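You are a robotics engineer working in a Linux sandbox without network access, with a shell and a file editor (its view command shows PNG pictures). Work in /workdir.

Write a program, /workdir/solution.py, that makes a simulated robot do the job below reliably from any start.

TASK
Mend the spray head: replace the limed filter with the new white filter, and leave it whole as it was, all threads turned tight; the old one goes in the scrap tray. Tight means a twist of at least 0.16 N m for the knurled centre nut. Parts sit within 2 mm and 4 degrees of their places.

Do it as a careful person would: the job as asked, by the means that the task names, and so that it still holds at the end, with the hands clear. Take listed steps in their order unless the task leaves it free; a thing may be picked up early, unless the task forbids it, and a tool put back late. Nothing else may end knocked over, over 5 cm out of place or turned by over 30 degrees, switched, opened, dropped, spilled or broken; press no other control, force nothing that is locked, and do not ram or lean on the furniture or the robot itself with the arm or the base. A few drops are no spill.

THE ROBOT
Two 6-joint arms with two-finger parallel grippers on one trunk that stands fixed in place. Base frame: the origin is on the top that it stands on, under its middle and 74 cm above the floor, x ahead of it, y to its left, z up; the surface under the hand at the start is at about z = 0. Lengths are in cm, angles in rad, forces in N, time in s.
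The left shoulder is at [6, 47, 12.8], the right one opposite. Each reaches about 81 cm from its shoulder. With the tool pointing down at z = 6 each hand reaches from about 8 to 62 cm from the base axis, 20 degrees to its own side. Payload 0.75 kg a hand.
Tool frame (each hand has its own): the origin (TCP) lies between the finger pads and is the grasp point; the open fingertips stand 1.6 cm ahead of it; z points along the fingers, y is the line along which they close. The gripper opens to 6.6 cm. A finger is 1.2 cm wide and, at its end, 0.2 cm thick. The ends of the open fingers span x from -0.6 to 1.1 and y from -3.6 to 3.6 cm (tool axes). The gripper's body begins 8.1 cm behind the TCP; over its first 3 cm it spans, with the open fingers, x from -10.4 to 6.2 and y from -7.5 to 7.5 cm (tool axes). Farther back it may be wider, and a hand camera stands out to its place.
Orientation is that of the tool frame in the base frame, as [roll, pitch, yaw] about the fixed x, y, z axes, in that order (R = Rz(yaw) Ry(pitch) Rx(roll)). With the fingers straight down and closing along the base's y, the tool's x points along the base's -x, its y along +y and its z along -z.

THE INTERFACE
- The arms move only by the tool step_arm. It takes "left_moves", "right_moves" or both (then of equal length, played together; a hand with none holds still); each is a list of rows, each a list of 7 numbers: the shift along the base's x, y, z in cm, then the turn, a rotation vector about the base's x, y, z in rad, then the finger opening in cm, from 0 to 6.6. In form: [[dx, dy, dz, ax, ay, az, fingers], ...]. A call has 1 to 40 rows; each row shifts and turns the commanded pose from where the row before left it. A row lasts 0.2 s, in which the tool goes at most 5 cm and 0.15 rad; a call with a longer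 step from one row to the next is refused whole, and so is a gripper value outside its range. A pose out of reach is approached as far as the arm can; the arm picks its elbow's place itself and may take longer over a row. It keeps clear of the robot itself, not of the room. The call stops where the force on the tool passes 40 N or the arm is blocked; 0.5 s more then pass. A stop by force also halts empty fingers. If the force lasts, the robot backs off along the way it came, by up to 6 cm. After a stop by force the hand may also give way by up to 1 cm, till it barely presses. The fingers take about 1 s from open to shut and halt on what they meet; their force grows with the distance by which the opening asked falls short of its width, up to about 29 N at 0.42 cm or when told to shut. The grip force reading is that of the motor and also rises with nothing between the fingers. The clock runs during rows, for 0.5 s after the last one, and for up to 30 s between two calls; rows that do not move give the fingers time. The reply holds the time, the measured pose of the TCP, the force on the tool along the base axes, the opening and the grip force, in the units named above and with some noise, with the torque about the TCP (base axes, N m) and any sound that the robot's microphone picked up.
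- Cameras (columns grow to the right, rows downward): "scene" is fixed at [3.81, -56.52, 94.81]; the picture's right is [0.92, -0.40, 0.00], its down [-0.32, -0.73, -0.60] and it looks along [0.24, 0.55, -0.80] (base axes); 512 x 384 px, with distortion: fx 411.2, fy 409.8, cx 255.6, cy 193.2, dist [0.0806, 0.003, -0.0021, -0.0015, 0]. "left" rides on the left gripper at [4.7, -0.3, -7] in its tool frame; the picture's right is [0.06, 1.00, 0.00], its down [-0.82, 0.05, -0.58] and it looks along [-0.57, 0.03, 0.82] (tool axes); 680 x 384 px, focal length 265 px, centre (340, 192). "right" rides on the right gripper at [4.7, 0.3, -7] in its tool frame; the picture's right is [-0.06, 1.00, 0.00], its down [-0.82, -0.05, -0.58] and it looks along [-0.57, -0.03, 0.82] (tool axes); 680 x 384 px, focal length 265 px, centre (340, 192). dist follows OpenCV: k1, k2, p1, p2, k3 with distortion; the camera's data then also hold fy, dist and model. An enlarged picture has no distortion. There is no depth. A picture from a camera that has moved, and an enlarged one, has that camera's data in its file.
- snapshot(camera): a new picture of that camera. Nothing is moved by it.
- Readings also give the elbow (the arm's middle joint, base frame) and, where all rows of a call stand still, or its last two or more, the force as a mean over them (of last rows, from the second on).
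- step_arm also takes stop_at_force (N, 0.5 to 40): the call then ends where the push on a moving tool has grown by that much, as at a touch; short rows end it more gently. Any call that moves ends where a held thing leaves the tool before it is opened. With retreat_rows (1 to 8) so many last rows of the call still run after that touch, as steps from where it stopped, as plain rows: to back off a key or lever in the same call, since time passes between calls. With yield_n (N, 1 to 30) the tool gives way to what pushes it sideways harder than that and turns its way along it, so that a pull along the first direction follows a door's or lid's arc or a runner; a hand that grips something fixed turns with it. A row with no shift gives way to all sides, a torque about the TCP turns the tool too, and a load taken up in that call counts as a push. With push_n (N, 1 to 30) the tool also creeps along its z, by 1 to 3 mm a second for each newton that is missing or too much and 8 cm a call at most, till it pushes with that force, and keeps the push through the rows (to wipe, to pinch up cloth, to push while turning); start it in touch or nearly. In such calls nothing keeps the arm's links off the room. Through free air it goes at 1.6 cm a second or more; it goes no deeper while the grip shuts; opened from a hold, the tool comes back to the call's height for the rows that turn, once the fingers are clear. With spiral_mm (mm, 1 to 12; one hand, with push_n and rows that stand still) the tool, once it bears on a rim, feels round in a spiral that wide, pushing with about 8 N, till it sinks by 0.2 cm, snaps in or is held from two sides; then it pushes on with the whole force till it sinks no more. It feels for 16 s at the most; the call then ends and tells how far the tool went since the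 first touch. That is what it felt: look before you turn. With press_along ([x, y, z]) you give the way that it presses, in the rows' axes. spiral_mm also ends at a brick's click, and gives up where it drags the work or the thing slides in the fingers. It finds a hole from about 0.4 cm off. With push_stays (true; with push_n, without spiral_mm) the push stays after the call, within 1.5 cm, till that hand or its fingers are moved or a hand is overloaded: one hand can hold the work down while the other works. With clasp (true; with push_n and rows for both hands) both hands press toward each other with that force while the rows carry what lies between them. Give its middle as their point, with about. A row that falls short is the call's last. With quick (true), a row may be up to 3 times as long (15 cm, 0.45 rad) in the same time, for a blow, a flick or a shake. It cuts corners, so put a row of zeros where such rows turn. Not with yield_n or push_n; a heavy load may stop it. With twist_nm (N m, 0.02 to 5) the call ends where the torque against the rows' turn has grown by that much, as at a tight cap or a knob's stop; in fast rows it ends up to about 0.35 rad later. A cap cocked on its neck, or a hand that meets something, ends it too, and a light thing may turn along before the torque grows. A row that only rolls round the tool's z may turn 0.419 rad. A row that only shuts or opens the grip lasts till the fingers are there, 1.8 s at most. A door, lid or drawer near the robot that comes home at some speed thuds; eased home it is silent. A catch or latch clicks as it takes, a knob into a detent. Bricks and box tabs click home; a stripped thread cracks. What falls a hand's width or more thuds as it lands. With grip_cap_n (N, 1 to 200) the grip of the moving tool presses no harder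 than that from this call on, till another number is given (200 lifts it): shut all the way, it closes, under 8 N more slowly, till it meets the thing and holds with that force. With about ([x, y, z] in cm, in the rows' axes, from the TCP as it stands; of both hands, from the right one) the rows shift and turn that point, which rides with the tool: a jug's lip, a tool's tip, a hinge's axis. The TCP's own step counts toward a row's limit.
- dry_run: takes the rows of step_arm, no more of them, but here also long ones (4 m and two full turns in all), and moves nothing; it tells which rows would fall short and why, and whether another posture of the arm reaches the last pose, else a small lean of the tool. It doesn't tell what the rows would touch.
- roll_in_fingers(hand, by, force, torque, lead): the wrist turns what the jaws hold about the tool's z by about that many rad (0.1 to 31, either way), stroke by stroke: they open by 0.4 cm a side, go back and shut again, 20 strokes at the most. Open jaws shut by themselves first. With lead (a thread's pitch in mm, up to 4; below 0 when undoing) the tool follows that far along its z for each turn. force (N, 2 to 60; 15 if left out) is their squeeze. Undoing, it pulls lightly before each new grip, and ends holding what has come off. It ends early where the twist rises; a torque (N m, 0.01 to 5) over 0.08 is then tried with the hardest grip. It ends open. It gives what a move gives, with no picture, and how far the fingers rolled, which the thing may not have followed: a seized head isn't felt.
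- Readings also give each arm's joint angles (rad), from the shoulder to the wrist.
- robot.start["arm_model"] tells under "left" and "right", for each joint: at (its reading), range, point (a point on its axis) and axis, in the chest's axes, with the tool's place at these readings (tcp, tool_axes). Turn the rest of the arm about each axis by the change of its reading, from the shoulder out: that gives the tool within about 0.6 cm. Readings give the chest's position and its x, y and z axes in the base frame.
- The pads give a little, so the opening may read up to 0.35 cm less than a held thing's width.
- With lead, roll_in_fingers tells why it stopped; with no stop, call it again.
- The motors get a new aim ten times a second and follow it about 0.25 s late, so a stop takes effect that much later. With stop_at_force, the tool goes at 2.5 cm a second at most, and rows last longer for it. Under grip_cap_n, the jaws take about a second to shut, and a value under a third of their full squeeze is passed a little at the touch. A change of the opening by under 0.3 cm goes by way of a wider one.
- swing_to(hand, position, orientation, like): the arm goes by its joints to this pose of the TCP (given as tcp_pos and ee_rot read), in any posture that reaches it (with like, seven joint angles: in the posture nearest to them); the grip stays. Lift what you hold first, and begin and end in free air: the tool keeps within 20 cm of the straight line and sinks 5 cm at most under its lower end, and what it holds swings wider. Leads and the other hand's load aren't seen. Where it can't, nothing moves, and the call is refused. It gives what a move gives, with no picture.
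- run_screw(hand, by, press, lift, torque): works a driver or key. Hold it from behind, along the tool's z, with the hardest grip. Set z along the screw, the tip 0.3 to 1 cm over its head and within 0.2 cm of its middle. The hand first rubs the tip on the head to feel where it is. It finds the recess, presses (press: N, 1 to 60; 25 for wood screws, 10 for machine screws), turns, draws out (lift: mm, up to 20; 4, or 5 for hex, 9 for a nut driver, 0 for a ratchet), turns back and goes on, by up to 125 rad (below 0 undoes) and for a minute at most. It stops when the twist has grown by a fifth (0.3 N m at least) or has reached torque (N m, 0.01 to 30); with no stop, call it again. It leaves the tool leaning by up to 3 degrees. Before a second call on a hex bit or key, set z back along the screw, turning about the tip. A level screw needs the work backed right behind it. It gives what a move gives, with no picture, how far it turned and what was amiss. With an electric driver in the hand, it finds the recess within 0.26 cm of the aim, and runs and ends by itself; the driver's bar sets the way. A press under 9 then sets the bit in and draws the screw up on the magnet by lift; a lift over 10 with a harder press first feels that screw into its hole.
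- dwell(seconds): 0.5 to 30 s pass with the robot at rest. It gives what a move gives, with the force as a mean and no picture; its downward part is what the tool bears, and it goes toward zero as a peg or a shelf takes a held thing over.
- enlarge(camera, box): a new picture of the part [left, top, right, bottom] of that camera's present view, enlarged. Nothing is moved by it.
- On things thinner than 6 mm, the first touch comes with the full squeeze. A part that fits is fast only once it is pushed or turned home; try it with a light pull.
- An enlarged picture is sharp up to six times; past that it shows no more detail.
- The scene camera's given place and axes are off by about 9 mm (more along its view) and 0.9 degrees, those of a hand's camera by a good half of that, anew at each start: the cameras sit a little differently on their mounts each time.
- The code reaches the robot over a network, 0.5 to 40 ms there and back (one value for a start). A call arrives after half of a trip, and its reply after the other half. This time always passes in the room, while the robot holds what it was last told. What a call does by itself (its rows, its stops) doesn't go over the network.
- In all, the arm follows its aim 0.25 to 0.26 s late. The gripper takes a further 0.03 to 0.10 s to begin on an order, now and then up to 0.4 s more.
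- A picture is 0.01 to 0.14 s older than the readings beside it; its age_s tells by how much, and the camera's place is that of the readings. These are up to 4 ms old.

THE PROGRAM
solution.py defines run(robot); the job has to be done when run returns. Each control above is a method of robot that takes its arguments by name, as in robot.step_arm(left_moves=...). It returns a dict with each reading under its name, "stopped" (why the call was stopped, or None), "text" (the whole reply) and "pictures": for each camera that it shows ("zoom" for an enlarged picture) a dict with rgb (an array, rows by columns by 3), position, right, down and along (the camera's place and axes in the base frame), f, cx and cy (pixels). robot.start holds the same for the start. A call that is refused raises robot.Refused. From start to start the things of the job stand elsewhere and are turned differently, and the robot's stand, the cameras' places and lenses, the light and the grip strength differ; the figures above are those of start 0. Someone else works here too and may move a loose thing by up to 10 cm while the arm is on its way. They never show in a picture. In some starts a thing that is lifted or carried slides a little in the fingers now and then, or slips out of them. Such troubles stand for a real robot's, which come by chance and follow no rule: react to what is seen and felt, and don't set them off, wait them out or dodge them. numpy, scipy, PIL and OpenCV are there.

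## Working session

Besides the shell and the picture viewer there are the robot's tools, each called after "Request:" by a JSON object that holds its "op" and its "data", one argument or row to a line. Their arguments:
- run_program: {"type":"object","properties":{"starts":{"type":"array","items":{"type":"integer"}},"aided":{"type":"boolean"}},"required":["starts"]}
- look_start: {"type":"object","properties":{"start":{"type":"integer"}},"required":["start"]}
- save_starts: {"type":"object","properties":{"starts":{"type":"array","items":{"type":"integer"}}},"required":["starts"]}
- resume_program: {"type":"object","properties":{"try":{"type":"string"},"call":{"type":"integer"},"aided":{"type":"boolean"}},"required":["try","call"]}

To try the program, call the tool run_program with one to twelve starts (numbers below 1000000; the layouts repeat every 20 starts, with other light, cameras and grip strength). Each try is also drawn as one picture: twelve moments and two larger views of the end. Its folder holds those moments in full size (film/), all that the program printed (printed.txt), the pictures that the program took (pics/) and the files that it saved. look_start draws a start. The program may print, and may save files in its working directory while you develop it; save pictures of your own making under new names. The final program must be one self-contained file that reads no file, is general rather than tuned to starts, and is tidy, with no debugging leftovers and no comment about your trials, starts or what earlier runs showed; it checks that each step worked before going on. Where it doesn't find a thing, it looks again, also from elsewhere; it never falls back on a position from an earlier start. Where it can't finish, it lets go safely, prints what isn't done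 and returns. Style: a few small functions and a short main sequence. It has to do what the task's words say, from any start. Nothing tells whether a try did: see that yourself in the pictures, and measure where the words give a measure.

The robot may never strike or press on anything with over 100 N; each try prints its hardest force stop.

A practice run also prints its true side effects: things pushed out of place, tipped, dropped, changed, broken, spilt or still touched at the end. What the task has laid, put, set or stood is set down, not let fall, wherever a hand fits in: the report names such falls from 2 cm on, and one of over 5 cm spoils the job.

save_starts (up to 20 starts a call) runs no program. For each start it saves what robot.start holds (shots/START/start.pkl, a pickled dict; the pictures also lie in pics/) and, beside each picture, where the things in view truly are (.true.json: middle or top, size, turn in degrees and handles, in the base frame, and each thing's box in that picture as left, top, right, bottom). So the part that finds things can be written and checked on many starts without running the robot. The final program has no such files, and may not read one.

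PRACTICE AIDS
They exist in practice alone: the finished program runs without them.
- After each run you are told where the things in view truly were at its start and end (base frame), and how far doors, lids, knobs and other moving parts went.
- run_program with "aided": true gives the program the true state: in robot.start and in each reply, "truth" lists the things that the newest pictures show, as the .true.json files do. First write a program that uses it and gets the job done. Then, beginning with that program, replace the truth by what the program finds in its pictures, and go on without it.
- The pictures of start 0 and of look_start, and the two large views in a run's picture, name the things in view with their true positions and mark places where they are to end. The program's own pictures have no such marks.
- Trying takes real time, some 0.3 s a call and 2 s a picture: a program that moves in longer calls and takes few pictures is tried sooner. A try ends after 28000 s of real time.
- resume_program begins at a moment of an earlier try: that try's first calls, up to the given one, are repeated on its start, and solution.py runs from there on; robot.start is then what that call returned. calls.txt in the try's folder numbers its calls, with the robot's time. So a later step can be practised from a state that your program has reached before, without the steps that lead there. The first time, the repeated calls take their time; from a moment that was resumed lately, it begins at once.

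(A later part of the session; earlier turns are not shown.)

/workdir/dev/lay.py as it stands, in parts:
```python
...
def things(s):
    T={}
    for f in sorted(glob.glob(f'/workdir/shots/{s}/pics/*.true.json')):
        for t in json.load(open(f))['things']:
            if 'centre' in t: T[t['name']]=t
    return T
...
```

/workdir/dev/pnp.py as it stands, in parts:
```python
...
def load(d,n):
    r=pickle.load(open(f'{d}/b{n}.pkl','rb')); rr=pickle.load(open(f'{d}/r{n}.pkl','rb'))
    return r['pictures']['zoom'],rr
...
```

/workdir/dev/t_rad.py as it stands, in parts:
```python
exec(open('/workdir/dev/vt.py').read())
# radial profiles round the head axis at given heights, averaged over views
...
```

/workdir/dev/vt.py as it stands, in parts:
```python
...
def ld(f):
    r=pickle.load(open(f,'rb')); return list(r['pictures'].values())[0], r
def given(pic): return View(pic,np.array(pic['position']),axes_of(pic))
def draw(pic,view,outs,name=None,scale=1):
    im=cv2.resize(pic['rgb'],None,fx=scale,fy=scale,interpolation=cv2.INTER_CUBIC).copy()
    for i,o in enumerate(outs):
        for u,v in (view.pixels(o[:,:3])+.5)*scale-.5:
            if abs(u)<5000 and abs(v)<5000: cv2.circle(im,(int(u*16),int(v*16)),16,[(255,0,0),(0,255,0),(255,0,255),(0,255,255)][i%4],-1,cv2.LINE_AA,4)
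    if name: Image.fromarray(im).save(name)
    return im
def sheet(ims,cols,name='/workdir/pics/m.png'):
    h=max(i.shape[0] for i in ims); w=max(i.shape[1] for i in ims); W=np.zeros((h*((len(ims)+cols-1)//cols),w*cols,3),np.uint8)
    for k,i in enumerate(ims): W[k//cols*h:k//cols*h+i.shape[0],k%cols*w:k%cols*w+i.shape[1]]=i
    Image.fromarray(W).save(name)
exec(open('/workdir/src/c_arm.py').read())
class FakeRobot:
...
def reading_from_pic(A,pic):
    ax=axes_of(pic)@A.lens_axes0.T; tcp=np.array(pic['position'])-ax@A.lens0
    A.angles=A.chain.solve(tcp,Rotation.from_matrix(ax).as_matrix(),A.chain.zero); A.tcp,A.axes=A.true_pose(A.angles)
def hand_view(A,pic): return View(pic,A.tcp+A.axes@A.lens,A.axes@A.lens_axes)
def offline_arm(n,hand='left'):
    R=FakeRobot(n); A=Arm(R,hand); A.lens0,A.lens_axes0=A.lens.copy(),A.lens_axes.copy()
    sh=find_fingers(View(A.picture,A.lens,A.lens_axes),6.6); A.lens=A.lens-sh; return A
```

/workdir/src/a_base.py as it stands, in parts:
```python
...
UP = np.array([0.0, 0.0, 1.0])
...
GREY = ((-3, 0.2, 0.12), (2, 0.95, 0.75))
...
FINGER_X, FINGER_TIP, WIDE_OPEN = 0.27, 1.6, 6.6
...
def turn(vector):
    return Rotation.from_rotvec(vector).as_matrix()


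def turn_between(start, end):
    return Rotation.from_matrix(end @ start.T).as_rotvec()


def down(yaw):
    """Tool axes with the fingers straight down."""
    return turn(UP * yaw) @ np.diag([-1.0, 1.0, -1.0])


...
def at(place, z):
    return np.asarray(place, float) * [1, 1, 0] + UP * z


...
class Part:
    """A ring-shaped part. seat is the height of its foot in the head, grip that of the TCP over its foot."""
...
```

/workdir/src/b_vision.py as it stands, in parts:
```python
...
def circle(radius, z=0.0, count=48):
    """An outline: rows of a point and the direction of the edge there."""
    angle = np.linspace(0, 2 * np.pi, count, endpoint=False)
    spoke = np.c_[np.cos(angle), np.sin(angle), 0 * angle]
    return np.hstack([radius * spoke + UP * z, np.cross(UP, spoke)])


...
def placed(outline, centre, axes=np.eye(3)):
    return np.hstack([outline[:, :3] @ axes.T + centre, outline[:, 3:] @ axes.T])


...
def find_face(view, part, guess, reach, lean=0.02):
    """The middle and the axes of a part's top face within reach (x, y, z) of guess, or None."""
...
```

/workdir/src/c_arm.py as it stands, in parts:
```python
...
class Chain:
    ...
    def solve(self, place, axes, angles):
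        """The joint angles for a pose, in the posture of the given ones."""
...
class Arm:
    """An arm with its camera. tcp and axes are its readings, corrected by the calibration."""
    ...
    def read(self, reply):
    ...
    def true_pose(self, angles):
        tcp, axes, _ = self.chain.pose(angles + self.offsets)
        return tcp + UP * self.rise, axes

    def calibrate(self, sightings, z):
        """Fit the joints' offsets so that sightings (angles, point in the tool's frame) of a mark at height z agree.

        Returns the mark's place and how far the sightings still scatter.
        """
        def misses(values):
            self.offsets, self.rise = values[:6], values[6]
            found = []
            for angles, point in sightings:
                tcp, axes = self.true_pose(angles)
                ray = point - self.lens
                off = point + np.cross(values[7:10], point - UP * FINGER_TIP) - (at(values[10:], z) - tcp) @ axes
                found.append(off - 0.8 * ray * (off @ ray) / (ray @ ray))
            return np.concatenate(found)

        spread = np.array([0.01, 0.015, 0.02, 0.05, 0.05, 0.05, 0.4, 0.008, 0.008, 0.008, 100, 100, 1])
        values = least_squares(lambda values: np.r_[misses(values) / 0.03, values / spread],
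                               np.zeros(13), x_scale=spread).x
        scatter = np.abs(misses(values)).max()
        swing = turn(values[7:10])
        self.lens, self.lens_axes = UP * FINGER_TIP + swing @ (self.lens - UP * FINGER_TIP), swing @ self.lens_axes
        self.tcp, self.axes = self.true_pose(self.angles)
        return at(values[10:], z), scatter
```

View /workdir/pics/m.png

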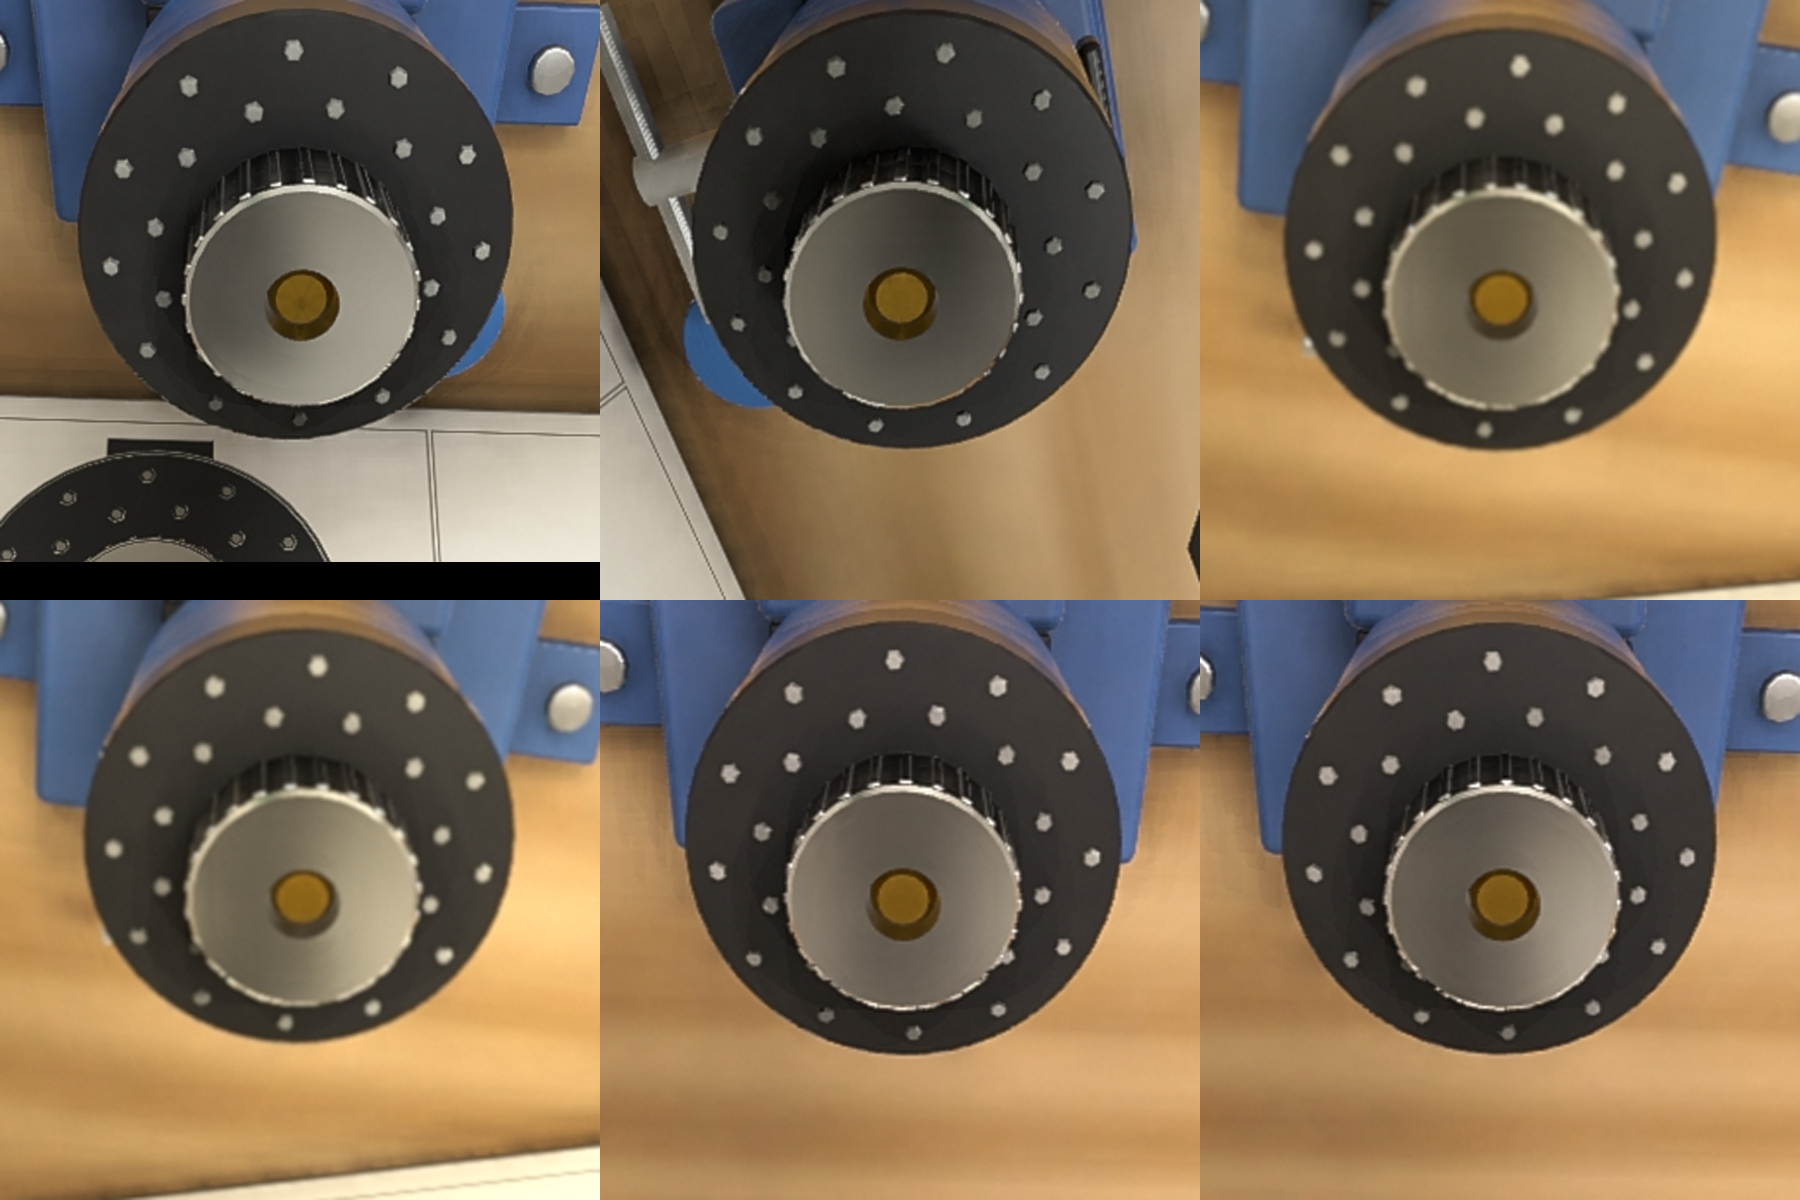

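```bash
cd /workdir && python3 - <<'E'
s=open('src/c_arm.py').read()
a=s.index('    def calibrate')
s=s[:a]+'''    def calibrate(self, sightings):
        """Fit the joints' offsets and the camera's tilt to sightings of marks on one thing.

        A sighting is the joint angles, the mark in the tool's frame, and the mark from the thing's place on the table.
        Returns that place and how far the sightings still scatter.
        """
        def misses(values):
            self.offsets, self.rise = values[:6], values[6]
            found = []
            for angles, seen, mark in sightings:
                tcp, axes = self.true_pose(angles)
                ray = seen - self.lens
                off = seen + np.cross(values[7:10], seen - tip) - (mark + [*values[10:], 0] - tcp) @ axes
                found.append((off - 0.9 * ray * (off @ ray) / (ray @ ray)) * 12 / np.linalg.norm(ray))
            return np.concatenate(found)

        def costs(values):
            return np.r_[misses(values) / 0.03, values / spread, (self.true_pose(self.angles)[0] - self.measured[0]) / 0.4]

        tip = UP * FINGER_TIP
        spread = np.array([0.04, 0.03, 0.03, 0.06, 0.06, 0.06, 0.4, 0.007, 0.007, 0.007, 100, 100])
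        values = least_squares(costs, np.zeros(12), x_scale=spread).x
        scatter = np.abs(misses(values)).max()
        swing = turn(values[7:10])
        self.lens, self.lens_axes = tip + swing @ (self.lens - tip), swing @ self.lens_axes
        self.tcp, self.axes = self.true_pose(self.angles)
        return np.array([*values[10:], 0]), scatter
'''
open('src/c_arm.py','w').write(s)
s=open('dev/vt.py').read()
s=s.replace("A.tcp,A.axes=A.true_pose(A.angles)\n","A.tcp,A.axes=A.true_pose(A.angles); A.measured=(tcp,ax)\n")
open('dev/vt.py','w').write(s)
E
cat > dev/t_cal.py <<'E'
exec(open('/workdir/dev/vt.py').read())
head=Part('head',GREY,1.37,.425,1.4,11.8,1.9); head.outline=np.vstack([head.outline,circle(2.72,-1.4)])
nut=Part('nut',GREY,1.37,.425,1.4,11.8,1.9)
rose=Part('rose',GREY,2.72,1.4,1.4,11.8,1.9); rose.outline=circle(2.72)
screw=Part('screw',GREY,.48,0,.8,0,0); screw.outline=circle(.48,count=24)
CAL={}
for n,d,pat in ((1,'017_start1','h[0-3]'),(16,'005_start16','b[0-9]'),(0,'005_start0','b[0-9]')):
  for use in (0,1):
    A=offline_arm(n); h=at(things(n)['spray rose']['centre'],13.2); S=[]; PP=[]
    for f in sorted(glob.glob(f'runs/{d}/{pat}.pkl')):
        pic,r=ld(f); reading_from_pic(A,pic); v=hand_view(A,pic); t=time.time()
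        o=find_face(v,nut,h,(3,3,1.2),lean=.06)
        if o is None: print(f,'none'); continue
        S.append((A.angles,(o[0]-A.tcp)@A.axes,UP*13.2)); PP.append((A.angles,pic))
        if use:
          for y in (-6.19,6.19):
            m=np.array([0,y,.8]); s_=find_face(v,screw,at(o[0],0)+m,(2,2,0))
            if s_ is not None: S.append((A.angles,(s_[0]-A.tcp)@A.axes,m))
    p,sc=A.calibrate(S); print(n,use,len(PP),len(S),'cal',(p-h)[:2],round(sc,3),np.degrees(A.offsets).round(2),round(A.rise,2),A.lens,'tcp err',A.tcp-A.measured[0],'rot',np.degrees(turn_between(A.measured[1],A.axes)).round(1))
    E_=[]
    for q,pic in PP:
        A.angles=q; A.tcp,A.axes=A.true_pose(q); v=hand_view(A,pic); o=find_face(v,nut,at(p,13.2),(.5,.5,1.2),lean=.02); o2=find_face(v,rose,at(p,11.8),(.5,.5,1.2),lean=.02)
        E_.append(np.r_[(o[0][2]-13.2)/(v.position[2]-13.2)*100,(o2[0][2]-11.8)/(v.position[2]-11.8)*100])
    print('   size err % nut, rose',np.round(np.array(E_).T,1).tolist())
    CAL[n]=(A.offsets,A.rise,A.lens,A.lens_axes,p)
pickle.dump(CAL,open('dev/cal.pkl','wb'))
E
python3 dev/t_cal.py
```

```text
1 0 4 4 cal [-0.212  0.661] 0.038 [ 1.9   0.81 -0.2  -5.01  0.81  0.71] -0.04 [ 4.006 -0.199 -5.937] tcp err [ 0.036  0.107 -0.489] rot [ 2.6 -4.4 -0.5]
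   size err % nut, rose [[0.6, -2.1, -1.7, -1.4], [-0.7, -1.3, -1.1, -0.5]]
1 1 4 8 cal [-0.079  0.343] 0.035 [ 2.15  0.76 -0.68 -5.59  0.46  0.3 ] -0.3 [ 3.995 -0.19  -5.943] tcp err [ 0.083 -0.15  -0.439] rot [ 1.9 -5.2 -1.1]
   size err % nut, rose [[0.7, -1.7, -1.2, -1.2], [-0.6, -0.9, -1.0, -0.3]]
16 0 10 10 cal [ 0.09  -0.002] 0.04 [-0.1   0.09 -0.01  0.22 -0.22  1.77] -0.02 [ 4.94  -0.654 -6.992] tcp err [ 0.052 -0.076 -0.076] rot [-0.2  0.1  1.9]
   size err % nut, rose [[-0.8, 0.1, 0.5, -1.1, -0.5, -2.9, -0.9, -0.6, -0.1, -0.4], [-2.6, -1.7, -1.2, -2.9, -2.7, -2.6, -2.7, -2.6, -2.6, -2.5]]
16 1 10 22 cal [0.219 0.017] 0.034 [-0.15  0.09 -0.02  0.07 -0.36  4.89] 0.02 [ 4.929 -0.655 -6.998] tcp err [ 0.151 -0.066 -0.04 ] rot [-0.1 -0.2  5. ]
   size err % nut, rose [[-0.5, 0.1, 0.4, -0.7, -0.3, -2.4, -0.6, -0.5, 0.3, -0.1], [-2.2, -1.3, -0.9, -2.5, -2.3, -2.2, -2.4, -2.2, -2.4, -1.1]]
0 0 10 10 cal [-0.132  0.009] 0.024 [ 0.75 -0.02  0.16 -1.5  -0.13 -1.33] 0.01 [ 4.458 -0.164 -7.119] tcp err [ 0.009  0.042 -0.066] rot [ 1.  -1.1 -2.3]
   size err % nut, rose [[-1.1, -0.8, 0.7, -1.2, -0.9, -1.6, -1.4, -1.1, -0.7, -1.1], [-1.4, -0.9, -0.4, -1.6, -1.5, -1.6, -1.6, -1.3, -1.0, -1.5]]
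0 1 10 20 cal [-0.102  0.043] 0.027 [ 0.67 -0.09  0.18 -1.48 -0.14 -0.1 ] -0.03 [ 4.46  -0.169 -7.118] tcp err [ 0.033  0.08  -0.07 ] rot [ 0.9 -1.1 -1. ]
   size err % nut, rose [[-0.9, -0.7, 0.8, -0.9, -1.0, -1.5, -1.1, -1.2, -0.6, -1.0], [-1.4, -0.9, -0.4, -1.5, -1.4, -0.6, -1.6, -1.2, -1.0, -1.5]]
```

```bash
cd /workdir && cat > dev/t_vice.py <<'E'
exec(open('/workdir/dev/vt.py').read())
CAL=pickle.load(open('dev/cal.pkl','rb'))
def box(x0,x1,y0,y1,z,p):
    c=[np.array(a,float)+p for a in ((x0,y0,z),(x1,y0,z),(x1,y1,z),(x0,y1,z))]
    return np.vstack([np.c_[np.linspace(c[i],c[(i+1)%4],25),np.zeros((25,3))] for i in range(4)])
def model(p): return [box(-3.3,3.3,-4.3,4.3,1.6,p),np.vstack([box(-2.75,-.8,-2.6,2.6,5.2,p),box(.8,2.75,-2.6,2.6,5.2,p)]),np.vstack([box(5.2,5.7,-3,3,3.9,p),box(2.75,5.9,-.45,.45,3.9,p)]),np.vstack([box(-1.1,1.1,4.3,7.3,.4,p),box(-1.1,1.1,-7.3,-4.3,.4,p)])]
ims=[]
for n,d,fs in ((1,'017_start1',['h0','h3','f0','f1']),(16,'011_start16',['body_a','filter_c'])):
    A=offline_arm(n); A.offsets,A.rise,A.lens,A.lens_axes,p=CAL[n]
    for f in fs:
        pic,r=ld(f'runs/{d}/{f}.pkl'); reading_from_pic(A,pic); v=hand_view(A,pic); ims.append(draw(pic,v,model(p)))
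head=Part('head',GREY,1.36,.425,1.4,11.8,1.9); head.outline=np.vstack([head.outline,circle(2.68,-1.4)])
for n,f in ((1,'017_start1/v'),(16,'011_start16/body_s')):
    pic,r=ld(f'runs/{f}.pkl'); v=given(pic); h=at(things(n)['spray rose']['centre'],13.2); o=find_face(v,head,h,(4,4,0))
    ims.append(draw(pic,v,model(at(o[0],0))) if o else pic['rgb'])
sheet(ims,3)
E
python3 dev/t_vice.py
```

```text
(no output)
```

View /workdir/pics/m.png

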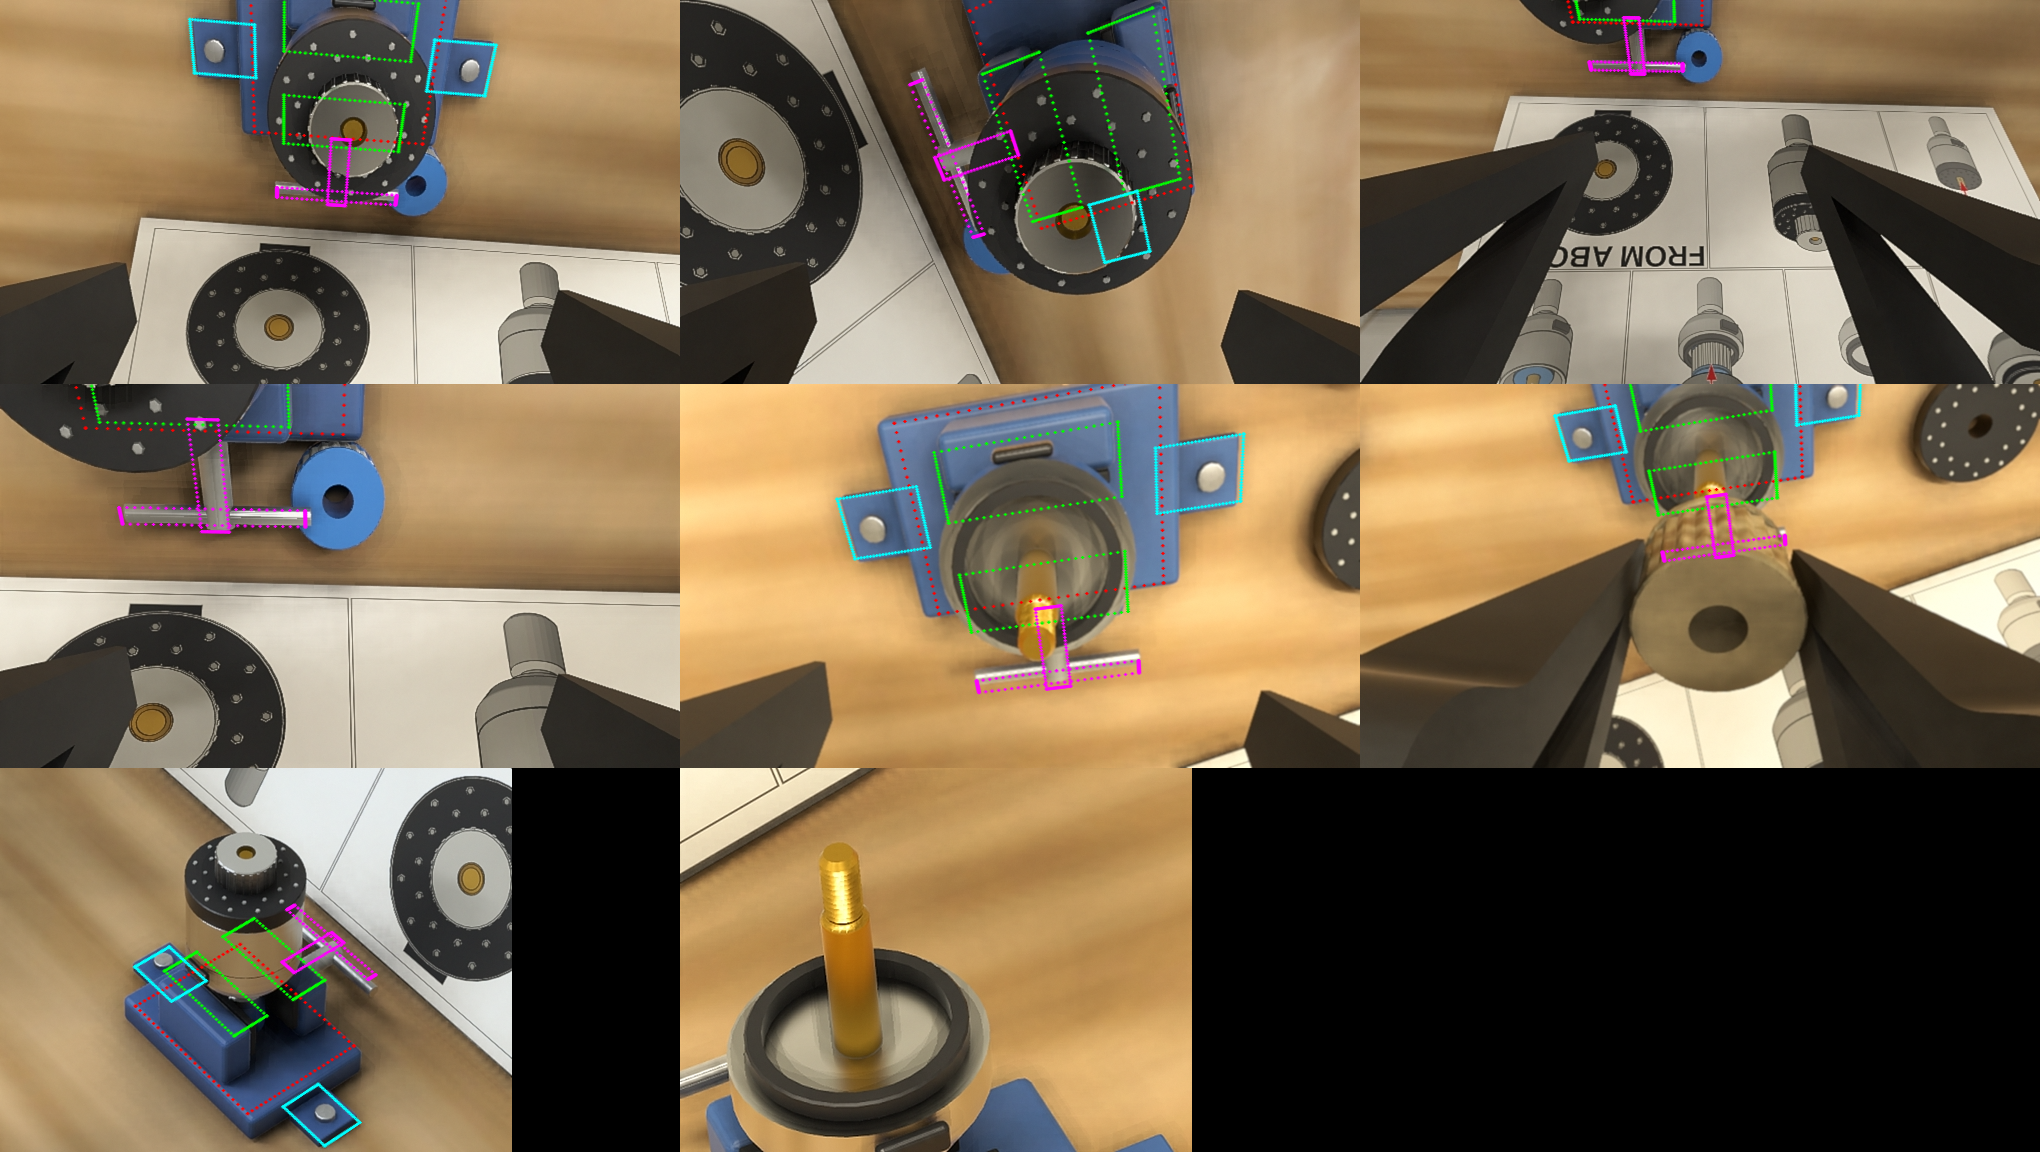

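```bash
cd /workdir && cat > dev/t_grip.py <<'E'
exec(open('/workdir/dev/vt.py').read())
CAL=pickle.load(open('dev/cal.pkl','rb'))
A=offline_arm(1); A.offsets,A.rise,A.lens,A.lens_axes,p=CAL[1]
head=Part('head',GREY,1.36,.425,1.4,11.8,1.9); head.outline=np.vstack([head.outline,circle(2.68,-1.4)])
pic,r=ld('runs/017_start1/v.pkl'); o=find_face(given(pic),head,at(p,13.2),(4,4,0)); sh=at(p-o[0],0)
def box(x0,x1,y0,y1,z):
    c=[np.array(a,float) for a in ((x0,y0,z),(x1,y0,z),(x1,y1,z),(x0,y1,z))]
    return np.vstack([np.c_[np.linspace(c[i],c[(i+1)%4],12),np.zeros((12,3))] for i in range(4)])
def fing(op):
    return np.array([(x,s*y,1.6-h,0,0,0) for h in np.linspace(0,8,17) for s in(-1,1) for x in (-.3-.18*h,.85+.21*h) for y in(op/2,op/2+.25+.39*h)])
ims=[]
for i in range(6):
    pic,r=ld(f'runs/017_start1/g{i}.pkl'); A.read(r['read']); v=given(pic); v.position=v.position+sh
    outs=[fing(6.6),box(-2.2,2.2,-7.5,7.5,-8.1),box(-10.4,-2,-2.5,2.5,-10),box(3.4,6.2,-1.5,1.5,-5.7)]
    ims.append(draw(pic,v,[placed(o,A.tcp,A.axes) for o in outs],scale=1.6)[60:,120:760])
sheet(ims,3)
E
python3 dev/t_grip.py
```

```text
(no output)
```

View /workdir/pics/m.png

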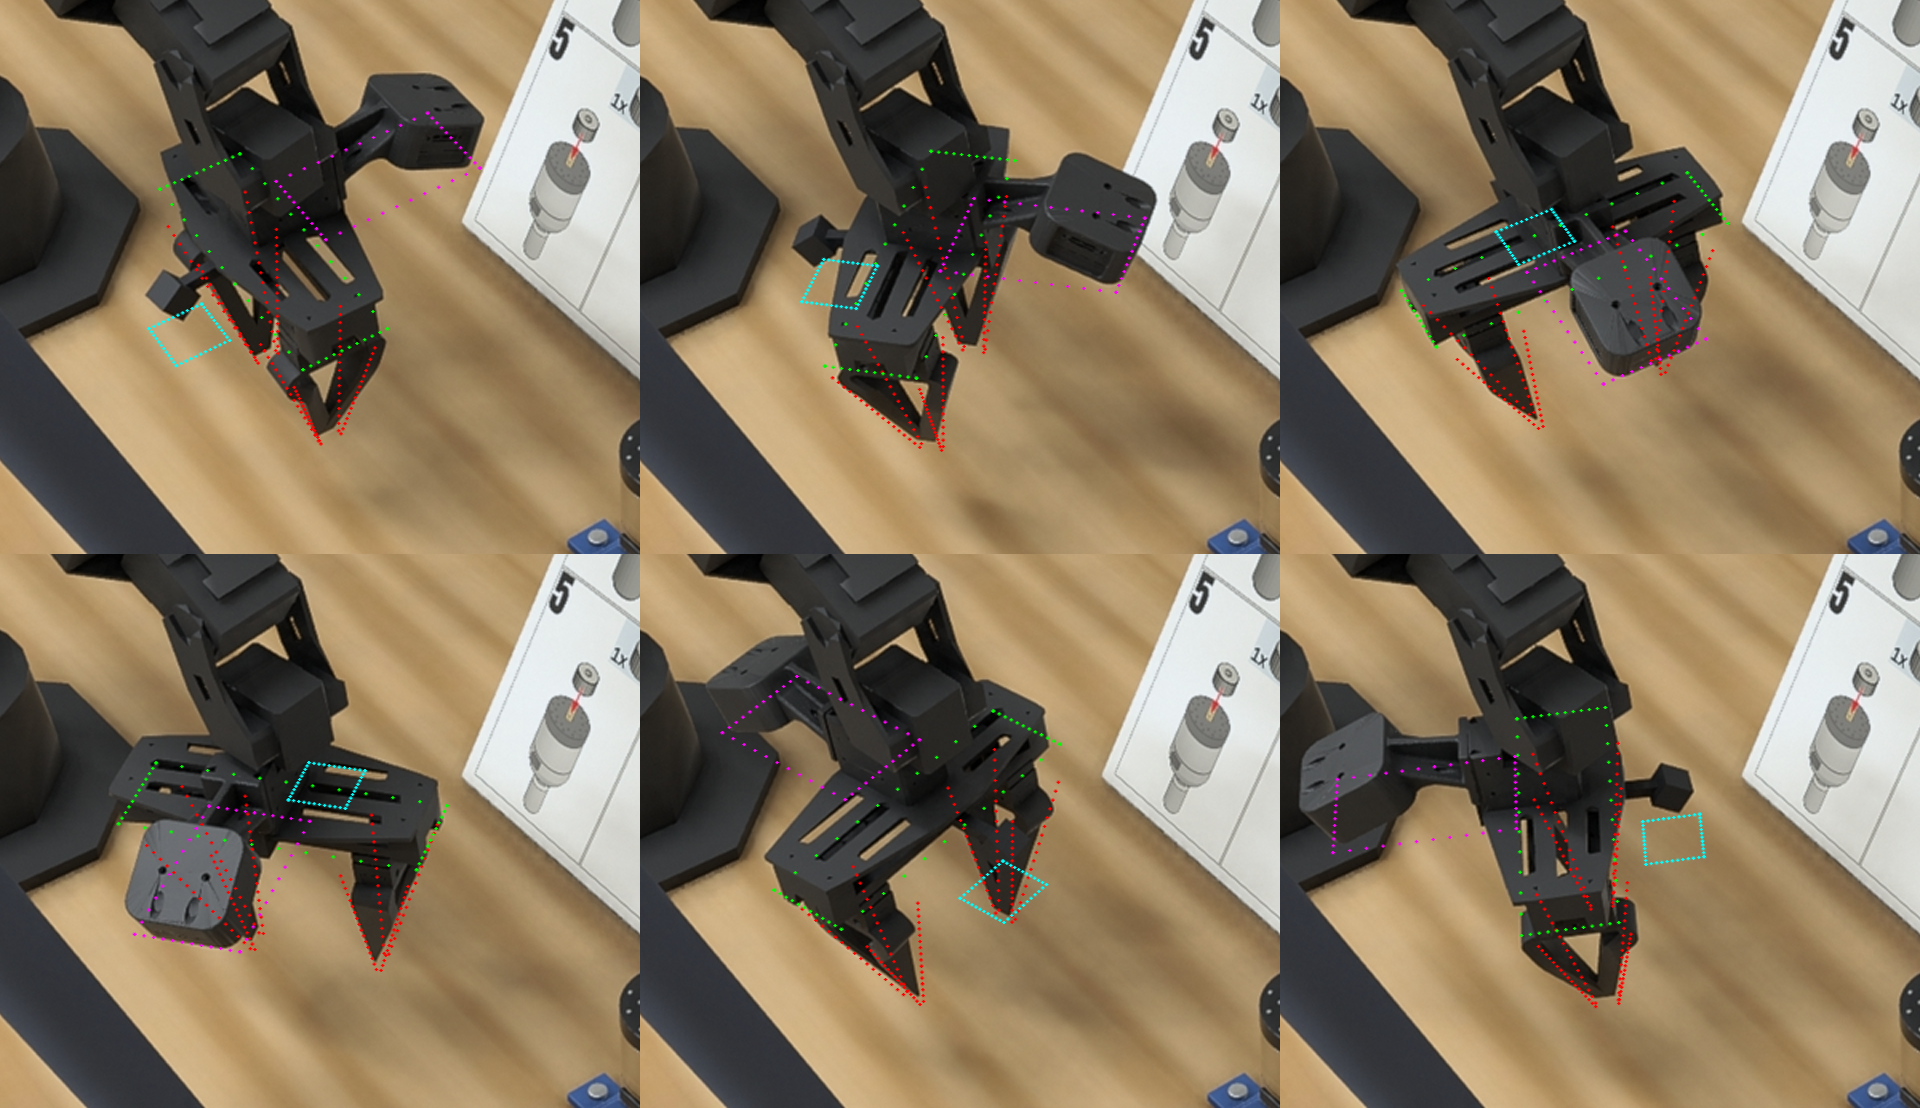

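```bash
cd /workdir && python3 - <<'E'
exec(open('/workdir/dev/vt.py').read())
A=offline_arm(1); print(A.chain.points, A.chain.tcp, A.chain.axes[5], A.chain.tool[:,2])
c=A.chain; print(np.linalg.norm(c.points[2]-c.points[1]),np.linalg.norm(c.points[4]-c.points[2]),np.linalg.norm(c.tcp-c.points[4]))
for p,y in (((20,0,18.5),0),((20,0,18.5),1),((20,30,2),0),((6,-6,18.5),0),((28,47,27),0),((14,25,27),0)):
    print(p,y,c.solve(np.array(p,float),down(y),c.zero))
B=Arm(FakeRobot(1),'right'); c=B.chain
for p,y in (((20,0,18.5),0),((20,0,18.5),1)): print(p,y,c.solve(np.array(p,float),down(y),c.zero), c.axes[5]@c.tool[:,2])
E
grep -h -o "STOPPED.*" runs/*/printed.txt | cut -c1-220 | sort | uniq -c | sort -rn | head
```

```text
[[ 6.02 47.01  7.99]
 [ 6.02 47.01 12.79]
 [15.48 29.68 36.15]
 [24.23 13.64 44.29]
 [28.61  5.63 48.36]
 [28.53  5.75 37.89]] [28.47  5.87 28.39] [ 0.007 -0.012  1.   ] [-0.006  0.012 -1.   ]
30.586109592427732 29.99805827049478 19.971932805815264
(20, 0, 18.5) 0 [1.281 0.479 1.032 0.001 1.631 1.281]
(20, 0, 18.5) 1 [1.281 0.478 1.033 0.001 1.63  2.281]
(20, 30, 2) 0 [ 0.882 -0.164  2.528  0.001  0.778  0.881]
(6, -6, 18.5) 0 [1.571 0.69  0.668 0.001 1.783 1.57 ]
(28, 47, 27) 0 [ 0.    -0.449  1.867 -0.     1.725 -0.   ]
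(14, 25, 27) 0 [ 1.222 -0.403  1.831  0.001  1.713  1.222]
(20, 0, 18.5) 0 [1.281 0.478 1.034 0.001 1.63  1.281] 0.9999996746582263
(20, 0, 18.5) 1 [1.282 0.478 1.034 0.    1.631 0.281] 0.9999996746582263
      1 STOPPED stopped in row 4 (left hand): the held thing left the tool; the commanded pose is now the measured one
      1 STOPPED stopped in row 2 (left hand): the held thing left the tool; the commanded pose is now the measured one
      1 STOPPED stopped in row 15 (left hand): the torque grew by the amount asked; the commanded pose is now the measured one
      1 STOPPED stopped in row 14 (left hand): the torque grew by the amount asked; the commanded pose is now the measured one
```

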